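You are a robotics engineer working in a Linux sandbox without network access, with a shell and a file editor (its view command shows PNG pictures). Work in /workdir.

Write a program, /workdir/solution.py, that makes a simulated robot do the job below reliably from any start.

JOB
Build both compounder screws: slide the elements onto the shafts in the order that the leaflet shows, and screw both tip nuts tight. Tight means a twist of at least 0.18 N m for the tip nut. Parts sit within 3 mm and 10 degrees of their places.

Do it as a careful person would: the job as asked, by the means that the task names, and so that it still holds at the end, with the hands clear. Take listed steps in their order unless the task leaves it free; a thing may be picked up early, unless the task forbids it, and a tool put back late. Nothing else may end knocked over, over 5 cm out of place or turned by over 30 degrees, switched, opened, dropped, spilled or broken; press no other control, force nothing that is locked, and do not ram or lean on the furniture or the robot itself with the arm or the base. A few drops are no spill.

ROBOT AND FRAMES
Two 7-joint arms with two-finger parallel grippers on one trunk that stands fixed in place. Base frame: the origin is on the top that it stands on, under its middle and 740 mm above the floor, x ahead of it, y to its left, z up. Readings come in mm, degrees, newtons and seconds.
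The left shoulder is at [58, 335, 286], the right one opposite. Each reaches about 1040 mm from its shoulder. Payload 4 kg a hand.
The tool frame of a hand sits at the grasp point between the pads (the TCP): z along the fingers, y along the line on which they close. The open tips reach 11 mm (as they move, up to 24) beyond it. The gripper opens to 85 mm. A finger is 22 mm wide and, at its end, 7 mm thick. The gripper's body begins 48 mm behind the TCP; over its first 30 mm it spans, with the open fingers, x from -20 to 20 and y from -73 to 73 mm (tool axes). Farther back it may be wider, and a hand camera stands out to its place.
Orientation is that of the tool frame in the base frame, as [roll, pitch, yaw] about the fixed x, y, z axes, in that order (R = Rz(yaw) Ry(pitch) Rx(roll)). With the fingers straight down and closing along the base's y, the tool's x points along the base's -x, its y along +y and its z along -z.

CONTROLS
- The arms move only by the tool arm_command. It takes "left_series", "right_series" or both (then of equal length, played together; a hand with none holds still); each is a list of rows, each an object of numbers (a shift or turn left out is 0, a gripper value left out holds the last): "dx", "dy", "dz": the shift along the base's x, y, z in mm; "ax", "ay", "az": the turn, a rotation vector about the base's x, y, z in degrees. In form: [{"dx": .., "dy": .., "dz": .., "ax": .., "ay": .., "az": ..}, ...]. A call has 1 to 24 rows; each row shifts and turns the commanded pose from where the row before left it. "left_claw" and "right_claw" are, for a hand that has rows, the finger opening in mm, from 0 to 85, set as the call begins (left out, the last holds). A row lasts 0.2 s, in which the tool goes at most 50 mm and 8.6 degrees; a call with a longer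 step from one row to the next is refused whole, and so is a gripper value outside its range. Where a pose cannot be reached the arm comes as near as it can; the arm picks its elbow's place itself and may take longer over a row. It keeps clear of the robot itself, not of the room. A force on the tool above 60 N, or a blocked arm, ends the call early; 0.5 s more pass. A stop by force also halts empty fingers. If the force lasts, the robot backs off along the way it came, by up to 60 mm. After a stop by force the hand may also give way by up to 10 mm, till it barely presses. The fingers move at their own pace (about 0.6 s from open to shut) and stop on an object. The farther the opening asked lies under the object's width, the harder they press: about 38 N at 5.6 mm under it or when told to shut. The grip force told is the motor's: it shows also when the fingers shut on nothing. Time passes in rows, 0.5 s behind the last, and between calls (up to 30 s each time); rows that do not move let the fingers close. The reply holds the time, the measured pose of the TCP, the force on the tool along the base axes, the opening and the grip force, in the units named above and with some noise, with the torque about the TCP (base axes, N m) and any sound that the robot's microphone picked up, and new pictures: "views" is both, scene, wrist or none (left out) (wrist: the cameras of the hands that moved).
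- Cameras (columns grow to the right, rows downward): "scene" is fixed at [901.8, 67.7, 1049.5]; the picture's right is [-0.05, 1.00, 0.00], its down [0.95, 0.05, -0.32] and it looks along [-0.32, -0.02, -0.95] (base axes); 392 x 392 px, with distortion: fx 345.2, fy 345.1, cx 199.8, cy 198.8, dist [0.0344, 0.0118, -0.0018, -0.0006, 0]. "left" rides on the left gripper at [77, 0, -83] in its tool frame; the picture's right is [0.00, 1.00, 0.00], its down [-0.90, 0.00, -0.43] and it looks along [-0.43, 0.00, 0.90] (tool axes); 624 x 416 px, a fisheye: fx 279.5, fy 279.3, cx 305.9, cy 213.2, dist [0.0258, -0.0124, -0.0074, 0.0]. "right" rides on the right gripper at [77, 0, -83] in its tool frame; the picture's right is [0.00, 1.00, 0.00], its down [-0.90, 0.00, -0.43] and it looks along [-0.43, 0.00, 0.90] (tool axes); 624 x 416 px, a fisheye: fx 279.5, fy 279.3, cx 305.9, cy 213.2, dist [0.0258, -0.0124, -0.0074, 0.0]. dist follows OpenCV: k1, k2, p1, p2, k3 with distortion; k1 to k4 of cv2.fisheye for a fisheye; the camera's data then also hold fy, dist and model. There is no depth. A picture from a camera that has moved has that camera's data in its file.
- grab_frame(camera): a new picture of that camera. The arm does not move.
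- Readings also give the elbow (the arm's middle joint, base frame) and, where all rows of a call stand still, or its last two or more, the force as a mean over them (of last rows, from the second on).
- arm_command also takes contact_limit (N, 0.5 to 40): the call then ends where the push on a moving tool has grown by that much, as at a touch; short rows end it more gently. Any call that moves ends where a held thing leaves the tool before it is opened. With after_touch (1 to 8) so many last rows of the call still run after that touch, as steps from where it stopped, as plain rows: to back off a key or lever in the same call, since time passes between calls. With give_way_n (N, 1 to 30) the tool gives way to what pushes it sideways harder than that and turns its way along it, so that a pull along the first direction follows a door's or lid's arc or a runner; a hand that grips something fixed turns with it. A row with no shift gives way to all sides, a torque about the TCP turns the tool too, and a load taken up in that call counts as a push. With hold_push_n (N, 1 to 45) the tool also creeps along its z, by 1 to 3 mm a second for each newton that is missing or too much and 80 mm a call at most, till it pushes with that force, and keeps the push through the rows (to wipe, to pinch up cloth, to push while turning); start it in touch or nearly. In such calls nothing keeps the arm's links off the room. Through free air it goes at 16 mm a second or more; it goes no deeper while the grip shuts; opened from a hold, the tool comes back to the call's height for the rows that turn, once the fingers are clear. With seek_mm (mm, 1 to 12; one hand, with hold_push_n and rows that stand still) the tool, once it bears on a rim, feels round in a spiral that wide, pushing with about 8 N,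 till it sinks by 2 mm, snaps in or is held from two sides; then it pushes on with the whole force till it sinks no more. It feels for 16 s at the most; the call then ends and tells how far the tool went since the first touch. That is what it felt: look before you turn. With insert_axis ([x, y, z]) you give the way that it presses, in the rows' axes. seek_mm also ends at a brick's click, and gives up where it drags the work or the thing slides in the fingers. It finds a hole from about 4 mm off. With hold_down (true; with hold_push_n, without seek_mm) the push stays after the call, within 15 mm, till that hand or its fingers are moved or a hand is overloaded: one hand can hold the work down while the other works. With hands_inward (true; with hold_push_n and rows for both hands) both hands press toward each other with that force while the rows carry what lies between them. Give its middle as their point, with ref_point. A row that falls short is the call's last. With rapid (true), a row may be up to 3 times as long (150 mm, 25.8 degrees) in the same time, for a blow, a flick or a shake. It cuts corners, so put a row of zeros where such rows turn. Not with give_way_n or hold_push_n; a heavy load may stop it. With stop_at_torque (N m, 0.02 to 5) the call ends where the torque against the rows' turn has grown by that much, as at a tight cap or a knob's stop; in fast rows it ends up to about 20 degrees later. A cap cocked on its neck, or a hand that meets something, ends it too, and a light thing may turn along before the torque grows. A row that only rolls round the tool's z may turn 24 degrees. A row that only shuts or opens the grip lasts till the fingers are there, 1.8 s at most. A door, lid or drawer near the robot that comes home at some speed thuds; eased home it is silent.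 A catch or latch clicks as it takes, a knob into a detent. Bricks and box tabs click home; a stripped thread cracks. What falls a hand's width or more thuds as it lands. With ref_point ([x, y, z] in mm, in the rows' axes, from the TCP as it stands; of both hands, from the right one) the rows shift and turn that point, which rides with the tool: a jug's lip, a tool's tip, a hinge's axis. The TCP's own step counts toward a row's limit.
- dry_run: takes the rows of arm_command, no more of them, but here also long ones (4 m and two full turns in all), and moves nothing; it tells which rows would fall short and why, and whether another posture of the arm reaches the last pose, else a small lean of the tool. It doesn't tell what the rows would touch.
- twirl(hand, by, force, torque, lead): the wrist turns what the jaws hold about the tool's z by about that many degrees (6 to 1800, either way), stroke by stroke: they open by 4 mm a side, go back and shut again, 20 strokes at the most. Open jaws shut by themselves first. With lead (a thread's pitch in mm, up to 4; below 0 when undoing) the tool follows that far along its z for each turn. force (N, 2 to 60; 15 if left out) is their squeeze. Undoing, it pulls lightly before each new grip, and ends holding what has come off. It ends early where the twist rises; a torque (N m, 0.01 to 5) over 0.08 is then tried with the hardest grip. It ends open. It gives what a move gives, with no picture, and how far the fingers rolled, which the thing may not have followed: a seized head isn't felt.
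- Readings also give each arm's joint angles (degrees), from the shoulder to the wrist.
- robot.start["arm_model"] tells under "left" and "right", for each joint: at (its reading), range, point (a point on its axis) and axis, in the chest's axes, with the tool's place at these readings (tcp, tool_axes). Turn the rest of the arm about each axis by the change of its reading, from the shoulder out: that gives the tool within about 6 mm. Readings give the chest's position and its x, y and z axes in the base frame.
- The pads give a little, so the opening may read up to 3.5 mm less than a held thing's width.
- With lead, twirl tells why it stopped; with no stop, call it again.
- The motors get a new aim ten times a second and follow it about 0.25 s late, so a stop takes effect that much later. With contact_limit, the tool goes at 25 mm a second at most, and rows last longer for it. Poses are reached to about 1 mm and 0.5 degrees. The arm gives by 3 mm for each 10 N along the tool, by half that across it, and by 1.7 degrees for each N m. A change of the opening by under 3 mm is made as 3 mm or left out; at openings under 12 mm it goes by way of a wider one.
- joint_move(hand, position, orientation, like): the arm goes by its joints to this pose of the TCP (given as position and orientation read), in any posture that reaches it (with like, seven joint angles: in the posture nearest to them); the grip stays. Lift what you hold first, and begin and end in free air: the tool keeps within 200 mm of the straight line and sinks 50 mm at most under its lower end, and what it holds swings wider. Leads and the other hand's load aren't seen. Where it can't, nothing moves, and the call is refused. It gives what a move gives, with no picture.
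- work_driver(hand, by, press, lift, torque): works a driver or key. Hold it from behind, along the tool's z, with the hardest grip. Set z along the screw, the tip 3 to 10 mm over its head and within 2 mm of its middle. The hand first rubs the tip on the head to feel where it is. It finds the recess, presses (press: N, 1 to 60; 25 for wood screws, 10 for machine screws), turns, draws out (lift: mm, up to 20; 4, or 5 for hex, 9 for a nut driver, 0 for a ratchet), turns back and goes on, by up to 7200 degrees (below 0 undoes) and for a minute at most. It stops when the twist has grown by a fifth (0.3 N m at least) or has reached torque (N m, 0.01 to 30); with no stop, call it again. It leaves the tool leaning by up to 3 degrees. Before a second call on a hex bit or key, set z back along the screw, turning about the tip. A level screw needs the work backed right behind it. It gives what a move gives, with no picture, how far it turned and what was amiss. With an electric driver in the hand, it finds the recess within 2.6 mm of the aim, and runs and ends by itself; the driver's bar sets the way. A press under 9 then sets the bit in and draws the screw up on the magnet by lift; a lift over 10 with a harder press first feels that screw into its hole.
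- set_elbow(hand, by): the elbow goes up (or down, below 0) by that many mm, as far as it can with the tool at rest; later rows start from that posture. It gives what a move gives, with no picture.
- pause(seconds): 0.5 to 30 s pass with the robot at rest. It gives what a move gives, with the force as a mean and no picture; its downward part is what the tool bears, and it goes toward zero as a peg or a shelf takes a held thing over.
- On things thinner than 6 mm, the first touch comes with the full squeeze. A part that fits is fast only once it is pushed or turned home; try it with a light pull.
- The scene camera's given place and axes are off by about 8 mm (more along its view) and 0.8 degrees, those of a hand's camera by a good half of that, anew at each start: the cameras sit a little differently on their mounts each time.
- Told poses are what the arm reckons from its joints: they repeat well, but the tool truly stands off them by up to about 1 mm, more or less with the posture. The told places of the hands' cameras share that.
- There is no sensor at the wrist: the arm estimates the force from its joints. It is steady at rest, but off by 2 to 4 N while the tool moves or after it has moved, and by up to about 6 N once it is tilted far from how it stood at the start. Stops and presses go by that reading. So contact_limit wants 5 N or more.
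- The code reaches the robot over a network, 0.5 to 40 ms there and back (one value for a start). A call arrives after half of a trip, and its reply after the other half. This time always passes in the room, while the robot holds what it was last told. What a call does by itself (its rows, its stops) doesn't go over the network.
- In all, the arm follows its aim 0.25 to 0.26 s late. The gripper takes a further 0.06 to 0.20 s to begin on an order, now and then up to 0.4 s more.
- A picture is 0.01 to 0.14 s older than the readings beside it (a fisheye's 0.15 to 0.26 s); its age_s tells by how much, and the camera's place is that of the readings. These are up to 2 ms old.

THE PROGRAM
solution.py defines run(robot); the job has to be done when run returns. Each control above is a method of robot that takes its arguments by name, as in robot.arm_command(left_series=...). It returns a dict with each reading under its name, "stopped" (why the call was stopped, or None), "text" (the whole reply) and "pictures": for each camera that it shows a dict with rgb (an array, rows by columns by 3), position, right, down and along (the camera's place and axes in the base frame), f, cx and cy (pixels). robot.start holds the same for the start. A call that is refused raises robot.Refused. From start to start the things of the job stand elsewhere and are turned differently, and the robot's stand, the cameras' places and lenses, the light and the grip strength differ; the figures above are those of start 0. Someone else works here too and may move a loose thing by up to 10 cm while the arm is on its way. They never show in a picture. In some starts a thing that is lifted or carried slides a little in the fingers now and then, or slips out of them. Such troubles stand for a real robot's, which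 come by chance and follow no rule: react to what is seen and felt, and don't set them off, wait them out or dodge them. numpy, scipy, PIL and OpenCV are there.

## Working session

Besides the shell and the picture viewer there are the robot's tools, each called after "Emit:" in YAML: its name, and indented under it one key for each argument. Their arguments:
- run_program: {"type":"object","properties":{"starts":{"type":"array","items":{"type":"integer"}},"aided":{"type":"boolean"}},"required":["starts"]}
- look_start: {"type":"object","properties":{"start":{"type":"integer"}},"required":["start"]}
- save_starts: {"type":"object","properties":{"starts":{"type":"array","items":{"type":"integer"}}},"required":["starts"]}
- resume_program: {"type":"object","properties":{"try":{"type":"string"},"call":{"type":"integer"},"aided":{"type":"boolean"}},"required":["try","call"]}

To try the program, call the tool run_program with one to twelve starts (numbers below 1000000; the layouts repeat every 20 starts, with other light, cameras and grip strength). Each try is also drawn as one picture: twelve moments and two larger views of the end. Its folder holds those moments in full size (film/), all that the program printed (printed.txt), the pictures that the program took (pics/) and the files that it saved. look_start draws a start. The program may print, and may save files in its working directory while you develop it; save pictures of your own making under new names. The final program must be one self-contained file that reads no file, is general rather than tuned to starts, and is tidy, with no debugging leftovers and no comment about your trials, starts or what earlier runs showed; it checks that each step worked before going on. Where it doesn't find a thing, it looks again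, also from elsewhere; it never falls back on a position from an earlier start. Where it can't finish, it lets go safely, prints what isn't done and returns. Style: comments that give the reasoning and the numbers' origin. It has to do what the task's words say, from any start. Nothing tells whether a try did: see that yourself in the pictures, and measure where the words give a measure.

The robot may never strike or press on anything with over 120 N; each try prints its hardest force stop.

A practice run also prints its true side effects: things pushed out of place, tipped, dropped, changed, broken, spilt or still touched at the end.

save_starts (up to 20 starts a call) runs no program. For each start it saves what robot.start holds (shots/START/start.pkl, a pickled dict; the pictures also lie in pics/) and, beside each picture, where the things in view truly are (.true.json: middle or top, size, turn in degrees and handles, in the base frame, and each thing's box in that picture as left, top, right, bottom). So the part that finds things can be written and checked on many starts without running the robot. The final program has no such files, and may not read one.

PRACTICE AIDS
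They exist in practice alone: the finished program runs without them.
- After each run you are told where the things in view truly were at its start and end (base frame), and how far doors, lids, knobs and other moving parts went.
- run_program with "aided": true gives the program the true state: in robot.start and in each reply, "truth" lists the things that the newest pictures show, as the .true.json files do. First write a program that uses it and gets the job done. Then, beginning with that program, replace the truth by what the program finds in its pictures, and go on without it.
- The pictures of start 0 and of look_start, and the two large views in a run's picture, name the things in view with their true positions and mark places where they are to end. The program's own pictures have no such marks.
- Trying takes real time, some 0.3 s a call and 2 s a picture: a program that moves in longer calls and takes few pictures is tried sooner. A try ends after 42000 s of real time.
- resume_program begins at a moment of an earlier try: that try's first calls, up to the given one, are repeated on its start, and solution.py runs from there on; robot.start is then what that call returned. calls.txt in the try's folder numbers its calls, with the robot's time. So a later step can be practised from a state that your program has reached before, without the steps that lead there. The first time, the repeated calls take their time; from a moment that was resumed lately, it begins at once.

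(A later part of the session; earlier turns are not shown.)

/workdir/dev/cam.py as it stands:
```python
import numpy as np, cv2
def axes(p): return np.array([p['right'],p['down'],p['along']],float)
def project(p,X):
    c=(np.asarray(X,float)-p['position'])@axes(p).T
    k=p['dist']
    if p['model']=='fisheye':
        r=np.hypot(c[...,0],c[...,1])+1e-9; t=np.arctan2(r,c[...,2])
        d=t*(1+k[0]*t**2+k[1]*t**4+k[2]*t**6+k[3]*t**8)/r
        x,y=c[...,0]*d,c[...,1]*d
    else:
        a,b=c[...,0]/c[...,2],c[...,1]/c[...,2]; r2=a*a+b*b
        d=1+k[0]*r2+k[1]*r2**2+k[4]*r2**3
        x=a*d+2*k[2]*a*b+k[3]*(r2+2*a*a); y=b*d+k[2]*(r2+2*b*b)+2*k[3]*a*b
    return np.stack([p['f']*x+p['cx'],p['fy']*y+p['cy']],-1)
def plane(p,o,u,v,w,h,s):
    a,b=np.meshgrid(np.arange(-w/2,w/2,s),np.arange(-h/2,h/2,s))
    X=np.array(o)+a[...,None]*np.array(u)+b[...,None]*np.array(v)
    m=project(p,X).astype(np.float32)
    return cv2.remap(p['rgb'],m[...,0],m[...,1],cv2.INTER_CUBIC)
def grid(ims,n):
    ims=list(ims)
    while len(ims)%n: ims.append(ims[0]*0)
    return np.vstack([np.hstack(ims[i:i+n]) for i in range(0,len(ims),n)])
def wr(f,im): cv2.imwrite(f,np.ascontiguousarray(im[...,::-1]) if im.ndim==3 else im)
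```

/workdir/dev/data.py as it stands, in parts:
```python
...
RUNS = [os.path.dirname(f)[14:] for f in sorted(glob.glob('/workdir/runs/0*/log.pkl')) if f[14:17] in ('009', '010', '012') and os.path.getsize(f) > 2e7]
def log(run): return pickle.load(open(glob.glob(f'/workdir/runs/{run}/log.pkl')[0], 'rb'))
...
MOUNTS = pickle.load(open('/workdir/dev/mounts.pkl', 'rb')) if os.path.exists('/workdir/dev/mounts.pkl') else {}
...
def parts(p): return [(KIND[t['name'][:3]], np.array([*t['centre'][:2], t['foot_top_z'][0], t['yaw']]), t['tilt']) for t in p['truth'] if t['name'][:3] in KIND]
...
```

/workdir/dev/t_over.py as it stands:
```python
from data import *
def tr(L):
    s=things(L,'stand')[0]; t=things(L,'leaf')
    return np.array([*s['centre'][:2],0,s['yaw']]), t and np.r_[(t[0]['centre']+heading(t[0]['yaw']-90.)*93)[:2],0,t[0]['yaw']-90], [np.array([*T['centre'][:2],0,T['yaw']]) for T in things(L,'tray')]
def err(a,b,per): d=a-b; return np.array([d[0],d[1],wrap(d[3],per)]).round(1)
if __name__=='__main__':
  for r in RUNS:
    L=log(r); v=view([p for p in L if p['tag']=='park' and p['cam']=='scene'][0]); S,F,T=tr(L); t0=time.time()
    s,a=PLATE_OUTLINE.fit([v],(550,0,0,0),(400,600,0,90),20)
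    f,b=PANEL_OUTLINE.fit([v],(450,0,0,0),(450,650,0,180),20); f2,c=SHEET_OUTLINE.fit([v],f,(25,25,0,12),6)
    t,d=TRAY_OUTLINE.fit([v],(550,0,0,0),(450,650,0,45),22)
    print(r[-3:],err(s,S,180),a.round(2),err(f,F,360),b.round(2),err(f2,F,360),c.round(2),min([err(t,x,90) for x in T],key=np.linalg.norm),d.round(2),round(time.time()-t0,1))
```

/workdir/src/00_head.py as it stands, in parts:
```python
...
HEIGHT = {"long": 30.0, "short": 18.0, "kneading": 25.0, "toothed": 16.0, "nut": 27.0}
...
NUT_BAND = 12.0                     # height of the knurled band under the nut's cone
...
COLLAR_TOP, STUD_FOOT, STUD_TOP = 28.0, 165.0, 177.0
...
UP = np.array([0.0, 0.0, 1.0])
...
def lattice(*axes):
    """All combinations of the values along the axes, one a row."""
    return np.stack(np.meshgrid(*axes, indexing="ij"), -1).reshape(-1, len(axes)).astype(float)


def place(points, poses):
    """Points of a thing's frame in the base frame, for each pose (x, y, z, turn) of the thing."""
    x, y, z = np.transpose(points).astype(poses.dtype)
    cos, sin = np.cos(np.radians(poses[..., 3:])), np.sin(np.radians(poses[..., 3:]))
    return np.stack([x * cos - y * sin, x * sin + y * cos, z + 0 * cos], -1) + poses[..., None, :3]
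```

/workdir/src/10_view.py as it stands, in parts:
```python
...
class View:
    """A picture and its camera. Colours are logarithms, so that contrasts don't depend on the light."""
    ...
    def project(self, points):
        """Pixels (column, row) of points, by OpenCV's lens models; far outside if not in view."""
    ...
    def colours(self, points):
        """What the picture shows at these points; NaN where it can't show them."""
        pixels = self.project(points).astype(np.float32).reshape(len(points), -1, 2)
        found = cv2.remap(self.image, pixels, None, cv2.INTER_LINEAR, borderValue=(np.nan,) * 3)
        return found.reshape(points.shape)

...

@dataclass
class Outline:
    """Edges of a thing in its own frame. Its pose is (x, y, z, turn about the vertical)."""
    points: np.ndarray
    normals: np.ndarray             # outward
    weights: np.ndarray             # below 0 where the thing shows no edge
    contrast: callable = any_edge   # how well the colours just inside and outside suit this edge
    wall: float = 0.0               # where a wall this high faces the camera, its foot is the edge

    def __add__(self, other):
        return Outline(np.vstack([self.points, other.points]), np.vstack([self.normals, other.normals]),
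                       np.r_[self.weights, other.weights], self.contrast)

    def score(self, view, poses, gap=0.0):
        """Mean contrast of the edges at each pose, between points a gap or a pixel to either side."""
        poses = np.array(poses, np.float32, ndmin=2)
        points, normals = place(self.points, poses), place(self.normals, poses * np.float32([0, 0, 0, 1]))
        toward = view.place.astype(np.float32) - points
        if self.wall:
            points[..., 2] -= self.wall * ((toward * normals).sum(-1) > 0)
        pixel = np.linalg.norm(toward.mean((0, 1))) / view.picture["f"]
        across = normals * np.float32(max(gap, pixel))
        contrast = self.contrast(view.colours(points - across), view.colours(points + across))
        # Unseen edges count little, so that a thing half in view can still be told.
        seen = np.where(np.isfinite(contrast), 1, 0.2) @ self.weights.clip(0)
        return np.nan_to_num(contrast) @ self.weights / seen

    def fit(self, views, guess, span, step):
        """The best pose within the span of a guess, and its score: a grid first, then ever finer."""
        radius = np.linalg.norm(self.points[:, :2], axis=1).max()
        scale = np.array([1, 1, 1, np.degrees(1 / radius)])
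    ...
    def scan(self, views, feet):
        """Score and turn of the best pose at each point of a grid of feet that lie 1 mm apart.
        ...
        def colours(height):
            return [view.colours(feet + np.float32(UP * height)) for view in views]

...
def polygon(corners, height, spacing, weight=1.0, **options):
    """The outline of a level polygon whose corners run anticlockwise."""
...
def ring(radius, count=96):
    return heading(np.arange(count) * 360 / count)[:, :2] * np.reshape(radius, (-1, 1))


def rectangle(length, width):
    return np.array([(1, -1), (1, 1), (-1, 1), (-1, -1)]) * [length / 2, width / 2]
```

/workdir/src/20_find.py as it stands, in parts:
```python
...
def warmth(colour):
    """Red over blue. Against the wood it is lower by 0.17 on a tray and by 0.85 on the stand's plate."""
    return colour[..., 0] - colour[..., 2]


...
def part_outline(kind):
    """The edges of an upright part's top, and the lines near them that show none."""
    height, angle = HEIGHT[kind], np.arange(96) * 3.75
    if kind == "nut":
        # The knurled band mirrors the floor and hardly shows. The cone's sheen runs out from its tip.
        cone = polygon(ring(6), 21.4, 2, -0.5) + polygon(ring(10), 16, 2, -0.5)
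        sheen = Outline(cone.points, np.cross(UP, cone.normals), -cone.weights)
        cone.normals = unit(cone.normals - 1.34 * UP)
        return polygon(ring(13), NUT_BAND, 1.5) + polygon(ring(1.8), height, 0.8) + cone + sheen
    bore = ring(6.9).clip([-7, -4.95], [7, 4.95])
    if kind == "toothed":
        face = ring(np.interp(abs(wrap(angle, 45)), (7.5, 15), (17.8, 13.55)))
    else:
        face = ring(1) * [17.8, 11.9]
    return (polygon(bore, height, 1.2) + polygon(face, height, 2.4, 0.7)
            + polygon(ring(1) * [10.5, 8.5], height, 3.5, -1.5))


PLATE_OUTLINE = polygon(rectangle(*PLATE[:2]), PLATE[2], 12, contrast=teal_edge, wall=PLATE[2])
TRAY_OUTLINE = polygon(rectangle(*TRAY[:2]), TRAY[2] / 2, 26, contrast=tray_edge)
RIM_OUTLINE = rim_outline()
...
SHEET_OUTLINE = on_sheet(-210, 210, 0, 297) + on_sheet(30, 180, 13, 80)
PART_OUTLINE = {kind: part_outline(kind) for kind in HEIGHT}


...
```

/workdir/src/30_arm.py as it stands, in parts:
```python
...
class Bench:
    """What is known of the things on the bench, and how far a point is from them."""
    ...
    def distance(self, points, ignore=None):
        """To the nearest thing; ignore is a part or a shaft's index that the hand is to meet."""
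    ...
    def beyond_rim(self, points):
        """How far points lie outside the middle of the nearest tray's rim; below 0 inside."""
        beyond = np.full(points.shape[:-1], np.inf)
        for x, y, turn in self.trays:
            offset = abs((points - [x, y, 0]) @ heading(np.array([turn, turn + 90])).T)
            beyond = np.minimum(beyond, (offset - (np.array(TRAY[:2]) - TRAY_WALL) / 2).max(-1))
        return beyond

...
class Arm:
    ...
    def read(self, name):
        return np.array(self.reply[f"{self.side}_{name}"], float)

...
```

View /workdir/v/a.png

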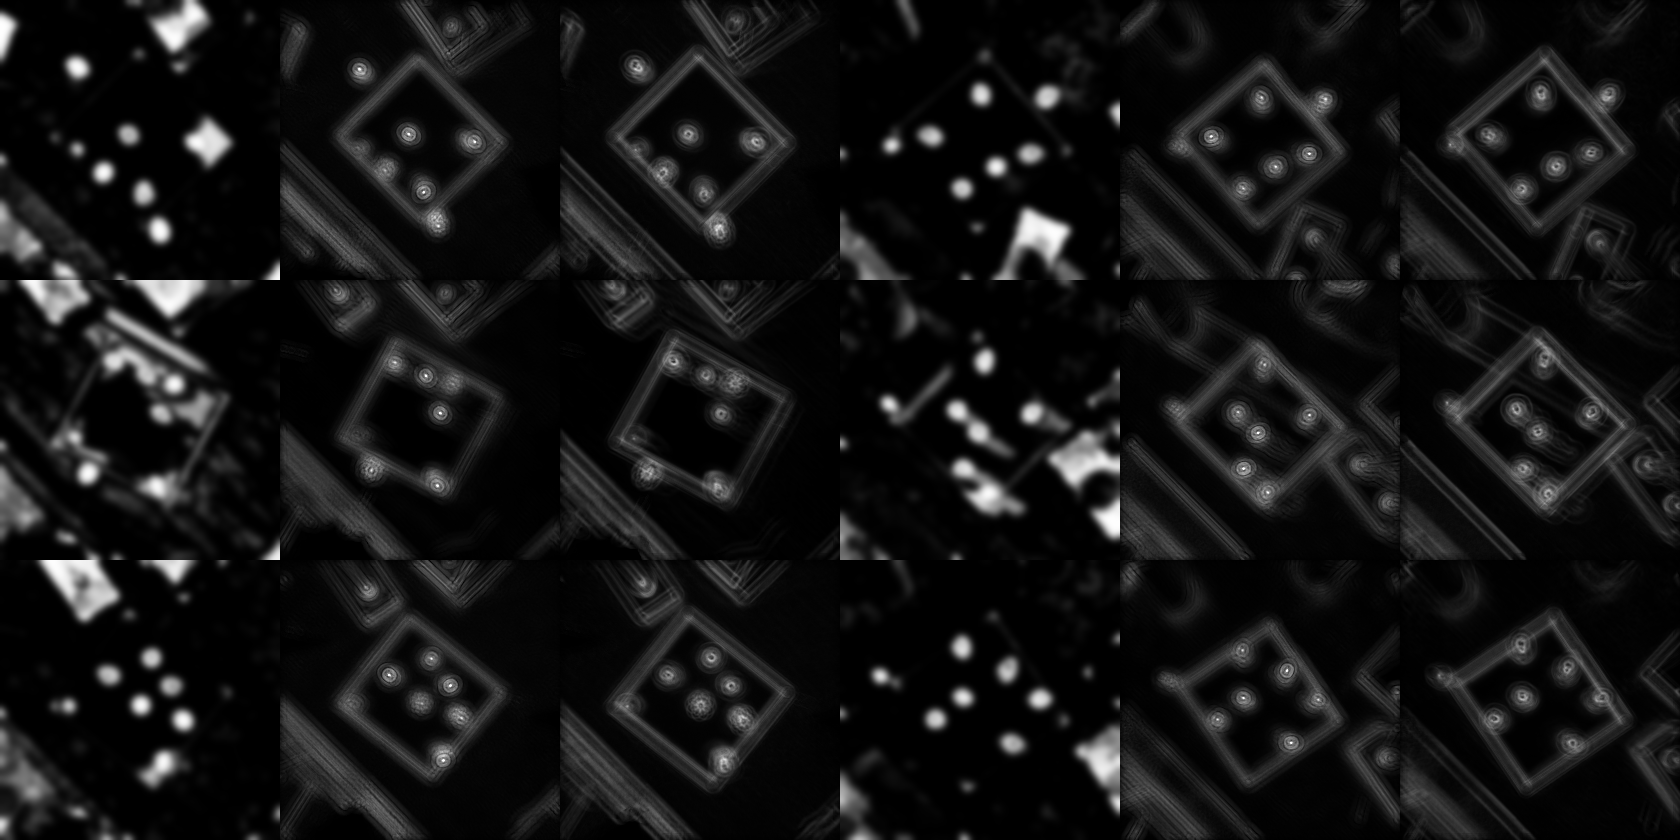

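```bash
cd /workdir && python - <<'EOF'
s=open('src/20_find.py').read()
s=s.replace('''        return polygon(ring(13), NUT_BAND, 1.5) + polygon(ring(1.8), height, 0.8) + cone + sheen
''','''        return (polygon(ring(13), NUT_BAND, 1.5) + polygon(ring(1.8), height, 0.8) + cone + sheen
                + polygon(ring(17), NUT_BAND, 3, -0.5))
''')
s=s.replace('''PART_OUTLINE = {kind: part_outline(kind) for kind in HEIGHT}
''','''STUD_OUTLINE = polygon(ring(4), STUD_TOP, 0.7) + polygon(ring(2.2), STUD_TOP, 0.9, -1.5)
PART_OUTLINE = {kind: part_outline(kind) for kind in HEIGHT}

# A top's range of brightness and of warmth against the ground round it, glints allowed for.
PART_COLOUR = {"long": ((-0.6, 1.2), (-0.55, 0.02)), "short": ((-1.5, 0.3), (-0.6, -0.1)),
               "kneading": ((-1.5, 1.0), (0.1, 2.0)), "toothed": ((-1.8, 1.0), (-2.0, -0.6)),
               "nut": ((-0.7, 0.7), (-0.55, 0.02))}
''')
s+='''

def has_colour(views, kind, pose):
    """Whether the top at this pose has the colour of that kind of part."""
    top = polygon(ring(1) * [11, 8.5], 16 if kind == "nut" else HEIGHT[kind], 3).points
    ground = polygon(ring(40), 0, 8).points
    steps = [np.nanmedian(face, 0) - np.nanmedian(around, 0)
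             for face, around in ([view.colours(place(p, pose)) for p in (top, ground)] for view in views)
             if np.isfinite(face).any() and np.isfinite(around).any()]
    if not steps:
        return False
    step = np.median(steps, 0)
    return all(low < value < high for value, (low, high) in zip((step.mean(), warmth(step)), PART_COLOUR[kind]))


def upright_parts(views, feet, free, kinds):
    """(score, kind, pose) of what looks like these kinds on the free points of a grid, best first."""
    found = []
    for kind in kinds:
        score, turn = PART_OUTLINE[kind].scan(views, feet)
        peaks = free & (score == ndimage.maximum_filter(score, 25)) & (score > 0.7 * LEAST_SCORE[kind])
        for guess in np.c_[feet[peaks], turn[peaks]]:
            pose, fit = PART_OUTLINE[kind].fit(views, guess, (2, 2, 0, 0 if kind == "nut" else 9), 1)
            if fit > LEAST_SCORE[kind] and has_colour(views, kind, pose):
                found.append((fit, kind, pose))
    kept = []
    for one in sorted(found, key=lambda one: -one[0]):
        if all(np.linalg.norm(one[2][:2] - other[2][:2]) > 28 for other in kept):
            kept.append(one)
    return kept


def calibrate(mount, sightings):
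    """Sets a camera's mount so that its views agree. A sighting is one thing: (its marks, its poses by view)."""
    pixels = [{view: view.project(place(marks, pose)) for view, pose in poses.items()}
              for marks, poses in sightings]
    return pixels
'''
s=s[:s.index('def calibrate')]+'''@dataclass
class Sighting:
    """One thing in several views of one camera: marks on it, and the pixels where each view shows them."""
    pose: np.ndarray
    marks: np.ndarray
    pixels: dict

    @classmethod
    def of(cls, outline, marks, views, pose, span, step, least):
        fits = {view: outline.fit([view], pose, span, step) for view in views}
        return cls(pose, marks, {view: view.project(place(marks, fit))
                                 for view, (fit, score) in fits.items() if score > least})


def calibrate(mount, sightings):
    """Sets a camera's mount, in place, so that its views agree on things whose heights are known."""
    def misfit(values):
        mount[:] = values[:6]
        errors = [mount / [5, 5, 9, 0.6, 0.6, 0.6] / 2, values[6:] / 100]    # the stated mounting errors
        for sighting, (x, y, turn) in zip(sightings, values[6:].reshape(-1, 3)):
            marks = place(sighting.marks, sighting.pose + [x, y, 0, turn])
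            errors += [((view.project(marks) - seen) * (seen[:, :1] > 0)).ravel()
                       for view, seen in sighting.pixels.items()]
        return np.concatenate(errors)

    values = np.r_[mount, np.ones(3 * len(sightings))]
    for loss, scale in (("soft_l1", 3.0), ("cauchy", 0.7)):
        values = least_squares(misfit, values, loss=loss, f_scale=scale).x
    return np.median(abs(misfit(values)[len(values):]))
'''
s=s.replace('''# A top's range''','''LEAST_SCORE = {kind: 0.09 if kind == "nut" else 0.27 for kind in HEIGHT}    # two thirds of a faint part's

# A top's range''')
open('src/20_find.py','w').write(s)
EOF
cat > dev/t_chain.py <<'EOF'
from data import *
from t_over import tr, err
R=[];CAL={}
for r in RUNS[int(sys.argv[1])::2]:
    L=log(r); b=Bench(); S,F,T=tr(L); b.trays=[t[[0,1,3]] for t in T]; b.stand=S[[0,1,3]]; b.leaflet=F[[0,1,3]]
    for cam in('left','right'):
        m=np.zeros(6); vw=lambda p:View(p,p['tool'],m,p['width'])
        C=[vw(p) for p in L if p['tag'] in('check',) and p['cam']==cam][:4]
        if len(C)<2: continue
        sg=[Sighting.of(PLATE_OUTLINE,np.c_[rectangle(200,90),[16]*4],C,S+[10,-10,0,1],(35,35,20,4),6,.2)]
        e0=calibrate(m,sg); m0=m.copy()
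        V=[vw(p) for p in L if p['tag']=='survey' and p['cam']==cam]; t=min(T,key=lambda t:np.linalg.norm(t[:3]-np.mean([v.place for v in V],0)))
        t1,_=TRAY_OUTLINE.fit(V,t+[15,15,0,2],(35,35,0,6),6); t2,ts=RIM_OUTLINE.fit(V,t1,(7,7,0,2.5),1.5); _,tw=RIM_OUTLINE.fit(V,t1+[0,0,0,90],(9,9,0,2.5),1.5)
        g=np.arange(-280,280); feet=(lattice(g,g,[0])+[*t[:2],0]).reshape(560,560,3).astype(np.float32); feet[...,2]=4*(b.beyond_rim(feet)<0)
        free=(abs(b.beyond_rim(feet))>9)&(b.distance(feet)>10)
        found=upright_parts(V,feet,free,HEIGHT); A=sorted(parts(L[0]),key=lambda x:np.linalg.norm(x[1][:3]-t[:3]))[:7]
        ok=lambda f,a:f[1]==a[0] and np.linalg.norm(f[2][:2]-a[1][:2])<5
        sg+=[Sighting.of(PART_OUTLINE[k],np.array([UP*HEIGHT[k]]),V,p,(3,3,0,0),1,.33) for s,k,p in found if k!='nut']
        e1=calibrate(m,sg); CAL[r,cam]=m.copy()
        print(r[-3:],cam[0],(m0-MOUNTS[r,cam])[:3].round(1),(m-MOUNTS[r,cam]).round(1),'%.2f %.2f'%(e0,e1),err(t2,t,180),'%.2f %.2f'%(ts,tw),'miss',[a[0] for a in A if not any(ok(f,a) for f in found)],'false',[(f[1],round(float(f[0]),2)) for f in found if not any(ok(f,a) for a in parts(L[0]))],'nut',[round(float(f[0]),2) for f in found if f[1]=='nut' and any(ok(f,a) for a in A)])
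pickle.dump(CAL,open('dev/cal%s.pkl'%sys.argv[1],'wb'))
EOF
export OMP_NUM_THREADS=1 OPENBLAS_NUM_THREADS=1; python dev/t_chain.py 0 > /tmp/o0 2>&1 & python dev/t_chain.py 1 > /tmp/o1 2>&1; wait; cat /tmp/o0 /tmp/o1
```

```text
t25 l [ 0.1 -1.8 -0.2] [ 0.4  0.4 -0.3 -0.   0.   0.3] 0.24 0.17 [-1.6  0.8 -0. ] 0.40 0.22 miss [] false [('nut', 0.11), ('nut', 0.11), ('nut', 0.11), ('nut', 0.09)] nut [0.16]
t25 r [3.1 0.9 0.3] [ 0.7 -0.5 -0.1 -0.2 -0.1 -0. ] 0.30 0.17 [-2.1 -0.1 -0.1] 0.40 0.23 miss [] false [('nut', 0.15), ('nut', 0.13), ('nut', 0.1), ('nut', 0.1), ('nut', 0.09)] nut [0.15]
t46 l [ 3.3 -0.3 -1. ] [ 0.2 -0.4 -0.7 -0.1 -0.   0. ] 0.16 0.17 [-0.4 -1.9 -0.7] 0.49 0.32 miss [] false [('nut', 0.17), ('nut', 0.16), ('nut', 0.13), ('nut', 0.12), ('nut', 0.1), ('nut', 0.1), ('nut', 0.1), ('nut', 0.1), ('nut', 0.1)] nut [0.2]
t46 r [-1.9  1.4 -3.1] [-0.8 -0.1 -1.2  0.   0.2 -0.1] 0.39 0.18 [-0.7 -0.8 -0.4] 0.22 0.15 miss [] false [('nut', 0.11), ('nut', 0.09)] nut [0.2]
141 l [-2.2  2.7 -1.6] [ 0.5  0.3 -1.7  0.   0.   0.2] 0.25 0.18 [-0.4 -1.  -0.5] 0.32 0.18 miss [] false [('nut', 0.13), ('nut', 0.12), ('nut', 0.11), ('nut', 0.09)] nut [0.14]
141 r [-1.6  6.9 -2.7] [-1.6  6.9 -2.7  0.1  0.4 -0.2] 0.28 0.28 [-2.4 -1.7  0.2] 0.14 0.13 miss ['kneading', 'short', 'short', 'long', 'long', 'short', 'nut'] false [('nut', 0.18), ('nut', 0.18), ('nut', 0.16), ('nut', 0.16), ('nut', 0.16), ('nut', 0.14), ('nut', 0.12), ('nut', 0.12), ('nut', 0.11)] nut []
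183 l [-2.   1.1 -1.2] [-1.3  0.3 -0.4  0.1  0.3 -0.2] 0.34 0.12 [-0.7  1.7  0.5] 0.47 0.27 miss [] false [('nut', 0.17), ('nut', 0.13), ('nut', 0.13), ('nut', 0.12), ('nut', 0.12), ('nut', 0.11), ('nut', 0.11), ('nut', 0.11), ('nut', 0.1), ('nut', 0.1), ('nut', 0.09), ('nut', 0.09)] nut [0.18]
183 r [-3.5 -3.8 -1.7] [-0.9  0.3  0.1  0.2  0.2 -0.1] 0.23 0.33 [-0.6 -0.3  0.2] 0.25 0.16 miss ['long', 'short', 'short'] false [('nut', 0.17), ('nut', 0.16), ('nut', 0.15), ('nut', 0.15), ('nut', 0.11), ('nut', 0.11), ('nut', 0.1), ('nut', 0.1), ('nut', 0.09)] nut [0.16]
228 l [ 0.2  0.1 -2.7] [-0.1 -0.4 -1.8  0.   0.1 -0.3] 0.25 0.14 [-0.9  0.8  0.2] 0.36 0.29 miss [] false [('nut', 0.14), ('nut', 0.12), ('nut', 0.12), ('nut', 0.1), ('nut', 0.09)] nut [0.17]
228 r [-0.5  0.7 -1.4] [ 0.3 -0.2 -0.7 -0.  -0.  -0.1] 0.25 0.19 [0.1 0.  0.2] 0.34 0.20 miss [] false [('nut', 0.16), ('nut', 0.11), ('nut', 0.11), ('nut', 0.1), ('nut', 0.09)] nut [0.14]
270 l [ 0.5  1.7 -0.4] [ 0.3  0.5 -0.4  0.1 -0.   0.3] 0.26 0.16 [-1.2 -0.7 -0.3] 0.59 0.32 miss [] false [('nut', 0.24), ('nut', 0.17), ('nut', 0.15), ('nut', 0.13), ('nut', 0.1), ('nut', 0.1), ('nut', 0.1), ('nut', 0.09)] nut [0.18]
270 r [-3.9 -1.  -2.4] [-0.7 -0.3 -0.2 -0.1  0.1 -0. ] 0.13 0.18 [-1.2 -0.4  0. ] 0.24 0.19 miss ['long'] false [('nut', 0.1), ('nut', 0.1), ('nut', 0.09), ('nut', 0.09)] nut [0.18]
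313 l [-2.   3.9 -1.5] [-0.2  0.  -0.  -0.   0.   0.1] 0.17 0.12 [ 0.2 -1.8  0.3] 0.30 0.16 miss ['long'] false [('nut', 0.14), ('nut', 0.13), ('nut', 0.1), ('nut', 0.1), ('nut', 0.09)] nut [0.14]
313 r [ 2.5  4.3 -0.5] [ 0.1  1.  -0.4  0.2 -0.   0.3] 0.41 0.18 [-0.8 -1.  -0.1] 0.38 0.28 miss [] false [('nut', 0.16), ('nut', 0.14), ('nut', 0.1), ('nut', 0.1), ('nut', 0.1), ('nut', 0.09)] nut [0.16]
116 l [ 0.1  1.3 -1.4] [-0.1  0.4 -1.   0.1  0.1 -0.2] 0.17 0.15 [-2.   0.4  0.5] 0.52 0.29 miss [] false [('nut', 0.12), ('nut', 0.11), ('nut', 0.09), ('nut', 0.09)] nut [0.16]
116 r [-3.3 -1.7 -2.9] [-2.7  0.5 -3.1  0.2  0.4  0.1] 0.26 0.32 [-3.  -0.7  0.1] 0.13 0.11 miss ['long', 'short', 'short', 'long', 'short'] false [('long', 0.4), ('long', 0.38), ('long', 0.35), ('short', 0.27), ('nut', 0.19), ('nut', 0.13), ('nut', 0.12), ('nut', 0.1), ('nut', 0.1), ('nut', 0.1), ('nut', 0.1)] nut [0.18]
t67 l [-0.3  0.6 -0.1] [-0.4  0.1  0.1  0.   0.  -0. ] 0.20 0.11 [-1.   1.  -0.3] 0.54 0.29 miss [] false [('nut', 0.14), ('nut', 0.14), ('nut', 0.12), ('nut', 0.11), ('nut', 0.1), ('nut', 0.1), ('nut', 0.09), ('nut', 0.09)] nut [0.17]
t67 r [-0.6  1.6  0.2] [ 0.5  0.3  0.3  0.  -0.2  0.1] 0.13 0.14 [-0.5 -0.7 -0.1] 0.52 0.31 miss ['long'] false [('nut', 0.19), ('nut', 0.14), ('nut', 0.14), ('nut', 0.13), ('nut', 0.13), ('nut', 0.13), ('nut', 0.12), ('nut', 0.12), ('nut', 0.11), ('nut', 0.11), ('nut', 0.11), ('nut', 0.11), ('nut', 0.1), ('nut', 0.1), ('nut', 0.1), ('nut', 0.1), ('nut', 0.09), ('nut', 0.09)] nut [0.2]
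162 l [-3.4  1.3 -1.3] [-0.6  0.4 -0.4  0.1  0.1  0.2] 0.17 0.17 [-1.7  0.3 -0. ] 0.39 0.23 miss ['short'] false [('long', 0.43), ('nut', 0.15), ('nut', 0.14), ('nut', 0.13), ('nut', 0.11), ('nut', 0.1)] nut [0.1]
162 r [-1.   3.9 -4. ] [-0.2  1.8 -4.2  0.2  0.2  0. ] 0.31 0.34 [-2.2  0.   0.6] 0.12 0.15 miss ['short', 'long', 'kneading', 'long', 'short'] false [('long', 0.3), ('nut', 0.15), ('nut', 0.14), ('nut', 0.12), ('nut', 0.12), ('nut', 0.11), ('nut', 0.11), ('nut', 0.1), ('nut', 0.1), ('nut', 0.1), ('nut', 0.1)] nut [0.13]
204 l [-3.8 -1.3 -1.1] [-1.7 -0.9 -0.1 -0.2  0.4  0. ] 0.20 0.15 [-0.1 -0.2  0.4] 0.34 0.22 miss ['nut', 'toothed'] false [('nut', 0.14), ('nut', 0.13)] nut []
204 r [-3.9  0.6 -1.8] [-0.2  0.3 -0.1  0.   0.   0.2] 0.29 0.16 [-0.1  0.6 -0.4] 0.41 0.25 miss [] false [('nut', 0.21), ('nut', 0.13), ('nut', 0.13), ('nut', 0.12), ('nut', 0.12), ('nut', 0.12), ('nut', 0.1), ('nut', 0.09)] nut [0.16]
249 l [-0.6 -1.3 -0.5] [ 0.  -0.3 -0.2 -0.   0.  -0.3] 0.21 0.14 [ 1.5 -0.2  0.3] 0.55 0.31 miss [] false [('nut', 0.17), ('nut', 0.15), ('nut', 0.15), ('nut', 0.14), ('nut', 0.12), ('nut', 0.12), ('nut', 0.11), ('nut', 0.1)] nut [0.14]
249 r [ 4.   3.2 -1.4] [ 2.7  2.  -1.6  0.5 -0.1 -0.9] 0.33 0.31 [ 2.1 -2.9  1.4] 0.09 0.07 miss ['long', 'short', 'long', 'kneading', 'short', 'short'] false [('short', 0.3), ('nut', 0.17), ('nut', 0.15), ('nut', 0.14), ('nut', 0.13), ('nut', 0.1), ('nut', 0.09)] nut [0.14]
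291 l [ 0.2 -1.5 -1.6] [ 0.6 -0.1 -1.1 -0.  -0.1  0.1] 0.27 0.18 [-0.9 -0.3 -0.5] 0.42 0.24 miss ['short'] false [('nut', 0.16), ('nut', 0.14), ('nut', 0.14), ('nut', 0.12), ('nut', 0.11), ('nut', 0.1)] nut [0.2]
291 r [ 1.1 -3.3 -0.7] [-0.6  0.5 -0.7  0.1  0.1  0.1] 0.26 0.23 [-0.8  0.9  0.1] 0.21 0.18 miss ['short'] false [('nut', 0.17), ('nut', 0.1), ('nut', 0.09)] nut [0.14]
334 l [ 0.1  0.4 -1. ] [-0.5  0.5 -0.8  0.   0.1  0.5] 0.24 0.15 [ 0.8  0.5 -0.7] 0.44 0.31 miss ['long'] false [('nut', 0.17), ('nut', 0.15), ('nut', 0.11), ('nut', 0.09), ('nut', 0.09)] nut [0.16]
334 r [ 1.6 -2.2 -0.5] [-0.3  0.3 -0.6  0.1  0.1  0.1] 0.20 0.13 [ 0.3  0.8 -0.6] 0.34 0.17 miss [] false [('nut', 0.14), ('nut', 0.09), ('nut', 0.09), ('nut', 0.09), ('nut', 0.09)] nut [0.19]
```

```bash
cd /workdir && ls -la . src dev runs && cat src/00_head.py
```

```text
.:
total 84
drwxr-xr-x  9 agent agent  4096 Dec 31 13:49 .
drwxr-xr-x 22 root  root   4096 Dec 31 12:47 ..
drwxr-xr-x  2 agent agent  4096 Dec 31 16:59 dev
drwxr-xr-x  2 agent agent  4096 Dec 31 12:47 pics
-rw-r--r--  1 agent agent  1339 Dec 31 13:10 plot.py
drwxr-xr-x 27 agent agent  4096 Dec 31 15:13 runs
drwxr-xr-x 22 agent agent  4096 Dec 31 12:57 shots
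-rw-r--r--  1 agent agent 34024 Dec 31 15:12 solution.py
drwxr-xr-x  2 agent agent  4096 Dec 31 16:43 src
drwxr-xr-x  3 agent agent  4096 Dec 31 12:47 start0
-rw-r--r--  1 agent agent   768 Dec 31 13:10 tab.py
drwxr-xr-x  2 agent agent  4096 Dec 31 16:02 v

dev:
total 1704
drwxr-xr-x 2 agent agent    4096 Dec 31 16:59 .
drwxr-xr-x 9 agent agent    4096 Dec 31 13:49 ..
-rw-r--r-- 1 agent agent   11648 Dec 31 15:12 aided.py
-rw-r--r-- 1 agent agent    3883 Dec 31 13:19 base.py
-rw-r--r-- 1 agent agent    1398 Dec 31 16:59 cal0.pkl
-rw-r--r-- 1 agent agent    1399 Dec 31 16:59 cal1.pkl
-rw-r--r-- 1 agent agent    1511 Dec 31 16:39 calib_truth.py
-rw-r--r-- 1 agent agent    1118 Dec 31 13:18 cam.py
-rw-r--r-- 1 agent agent    1794 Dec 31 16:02 data.py
-rw-r--r-- 1 agent agent     883 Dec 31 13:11 e1.py
-rw-r--r-- 1 agent agent    1464 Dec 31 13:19 e2.py
-rw-r--r-- 1 agent agent    2562 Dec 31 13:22 e3.py
-rw-r--r-- 1 agent agent    2135 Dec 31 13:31 e4.py
-rw-r--r-- 1 agent agent    1254 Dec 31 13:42 e5.py
-rw-r--r-- 1 agent agent    2125 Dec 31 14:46 e6.py
-rw-r--r-- 1 agent agent    1286 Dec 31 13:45 fitik.py
-rw-r--r-- 1 agent agent    2664 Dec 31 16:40 mounts.pkl
-rw-r--r-- 1 agent agent 1648998 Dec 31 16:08 shapes.pkl
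-rw-r--r-- 1 agent agent    1515 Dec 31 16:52 t_blob.py
-rw-r--r-- 1 agent agent     786 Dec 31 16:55 t_blob2.py
-rw-r--r-- 1 agent agent    1867 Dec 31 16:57 t_chain.py
-rw-r--r-- 1 agent agent     912 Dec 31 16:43 t_over.py

runs:
total 108
drwxr-xr-x 27 agent agent 4096 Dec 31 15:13 .
drwxr-xr-x  9 agent agent 4096 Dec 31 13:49 ..
drwxr-xr-x  3 agent agent 4096 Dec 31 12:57 002_start0
drwxr-xr-x  4 agent agent 4096 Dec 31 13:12 003_start0
drwxr-xr-x  4 agent agent 4096 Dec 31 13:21 004_start0
drwxr-xr-x  4 agent agent 4096 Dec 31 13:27 005_start0
drwxr-xr-x  4 agent agent 4096 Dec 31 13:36 006_start0
drwxr-xr-x  3 agent agent 4096 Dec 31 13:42 007_start0
drwxr-xr-x  3 agent agent 4096 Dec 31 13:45 008_start0
drwxr-xr-x  4 agent agent 4096 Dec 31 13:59 009_start25
drwxr-xr-x  4 agent agent 4096 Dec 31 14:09 010_start116
drwxr-xr-x  4 agent agent 4096 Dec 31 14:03 010_start135
drwxr-xr-x  4 agent agent 4096 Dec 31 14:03 010_start32
drwxr-xr-x  4 agent agent 4096 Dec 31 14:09 010_start46
drwxr-xr-x  4 agent agent 4096 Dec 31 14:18 010_start67
drwxr-xr-x  4 agent agent 4096 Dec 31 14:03 010_start83
drwxr-xr-x  4 agent agent 4096 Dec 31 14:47 011_start0
drwxr-xr-x  4 agent agent 4096 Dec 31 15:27 012_start141
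drwxr-xr-x  4 agent agent 4096 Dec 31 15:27 012_start162
drwxr-xr-x  4 agent agent 4096 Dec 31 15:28 012_start183
drwxr-xr-x  4 agent agent 4096 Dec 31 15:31 012_start204
drwxr-xr-x  4 agent agent 4096 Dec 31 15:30 012_start228
drwxr-xr-x  4 agent agent 4096 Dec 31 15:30 012_start249
drwxr-xr-x  4 agent agent 4096 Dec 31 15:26 012_start270
drwxr-xr-x  4 agent agent 4096 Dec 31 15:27 012_start291
drwxr-xr-x  4 agent agent 4096 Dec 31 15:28 012_start313
drwxr-xr-x  4 agent agent 4096 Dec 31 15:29 012_start334

src:
total 52
drwxr-xr-x 2 agent agent  4096 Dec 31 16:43 .
drwxr-xr-x 9 agent agent  4096 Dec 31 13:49 ..
-rw-r--r-- 1 agent agent  3658 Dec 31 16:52 00_head.py
-rw-r--r-- 1 agent agent  8341 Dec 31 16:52 10_view.py
-rw-r--r-- 1 agent agent  7330 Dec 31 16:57 20_find.py
-rw-r--r-- 1 agent agent 19375 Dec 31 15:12 30_arm.py
"""Builds both compounder screws: stacks the elements on the two shafts and tightens the tip nuts.

Lengths are in mm and angles in degrees, in the base frame unless said otherwise.

A hand pose is (x, y, z, azimuth, tilt). The jaws always close along a level line; azimuth is the
side on which the hand camera sits, and tilt leans the hand away from that side, camera on top.
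"""
import functools
import itertools
from dataclasses import dataclass, field

import cv2
import numpy as np
from scipy import ndimage
from scipy.optimize import least_squares
from scipy.spatial.transform import Rotation

# Sizes of the kit, measured on it.
HEIGHT = {"long": 30.0, "short": 18.0, "kneading": 25.0, "toothed": 16.0, "nut": 27.0}
WIDTH = {"long": 35.0, "short": 35.0, "kneading": 35.0, "toothed": 35.0, "nut": 27.0}
NUT_BAND = 12.0                     # height of the knurled band under the nut's cone
TRAY = (270.0, 255.0, 12.0)
TRAY_FLOOR, TRAY_WALL = 4.0, 3.0
PLATE = (200.0, 90.0, 16.0)
SHAFT_OFFSET = 50.0                 # from the plate's middle, along its length
COLLAR_TOP, STUD_FOOT, STUD_TOP = 28.0, 165.0, 177.0
LEAFLET = (420.0, 193.0, 265.0)     # width, depth with its foot, height
LEAFLET_LEAN = 135.0                # the sheet's top edge lies this far behind its bottom edge
CLEAR_HEIGHT = 370.0                # a TCP this high keeps the hand well above all of the kit

# Steps 2 to 7 of the leaflet, from the collar up; each step puts one element on each shaft.
ORDER = ("long", "short", "kneading", "long", "toothed", "short")

# The hand, from the robot's description (tool frame).
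CAMERA_PLACE = np.array([77.0, 0.0, -83.0])
FINGER_TIP = 22.5                   # beyond the TCP, at openings of 27 to 50 mm
FINGER_HALF = 11.0
PALM = -48.0

UP = np.array([0.0, 0.0, 1.0])


class Setback(Exception):
    """A step did not work; the caller may try it another way."""


def wrap(angle, period=360.0):
    return (angle + period / 2) % period - period / 2


def heading(angle):
    """Level unit vector(s) for an azimuth."""
    a = np.radians(angle)
    return np.stack([np.cos(a), np.sin(a), np.zeros_like(a)], -1)


def unit(v):
    return v / (np.linalg.norm(v, axis=-1, keepdims=True) + 1e-12)


def turn_matrix(rotvec):
    return Rotation.from_rotvec(rotvec, degrees=True).as_matrix()


def tool_axes(pose):
    """Rotation matrix (or matrices) of the tool for hand pose(s)."""
    pose = np.asarray(pose, float)
    side, tilt = heading(pose[..., 3]), np.radians(pose[..., 4:5])
    x = side * np.cos(tilt) + UP * np.sin(tilt)
    z = side * np.sin(tilt) - UP * np.cos(tilt)
    return np.stack([x, np.cross(z, x), z], -1)


def pose_with(point, place, azimuth, tilt):
    """The hand pose(s) that bring a point of the tool frame to a place."""
    azimuth, tilt = np.broadcast_arrays(azimuth, tilt)
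    pose = np.zeros(azimuth.shape + (5,))
    pose[..., 3], pose[..., 4] = azimuth, tilt
    pose[..., :3] = place - np.einsum("...ij,...j->...i", tool_axes(pose), point)
    return pose


def raised(pose, by):
    pose = np.array(pose, float)
    pose[..., 2] += by
    return pose




def lattice(*axes):
    """All combinations of the values along the axes, one a row."""
    return np.stack(np.meshgrid(*axes, indexing="ij"), -1).reshape(-1, len(axes)).astype(float)


def place(points, poses):
    """Points of a thing's frame in the base frame, for each pose (x, y, z, turn) of the thing."""
    x, y, z = np.transpose(points).astype(poses.dtype)
    cos, sin = np.cos(np.radians(poses[..., 3:])), np.sin(np.radians(poses[..., 3:]))
    return np.stack([x * cos - y * sin, x * sin + y * cos, z + 0 * cos], -1) + poses[..., None, :3]
```

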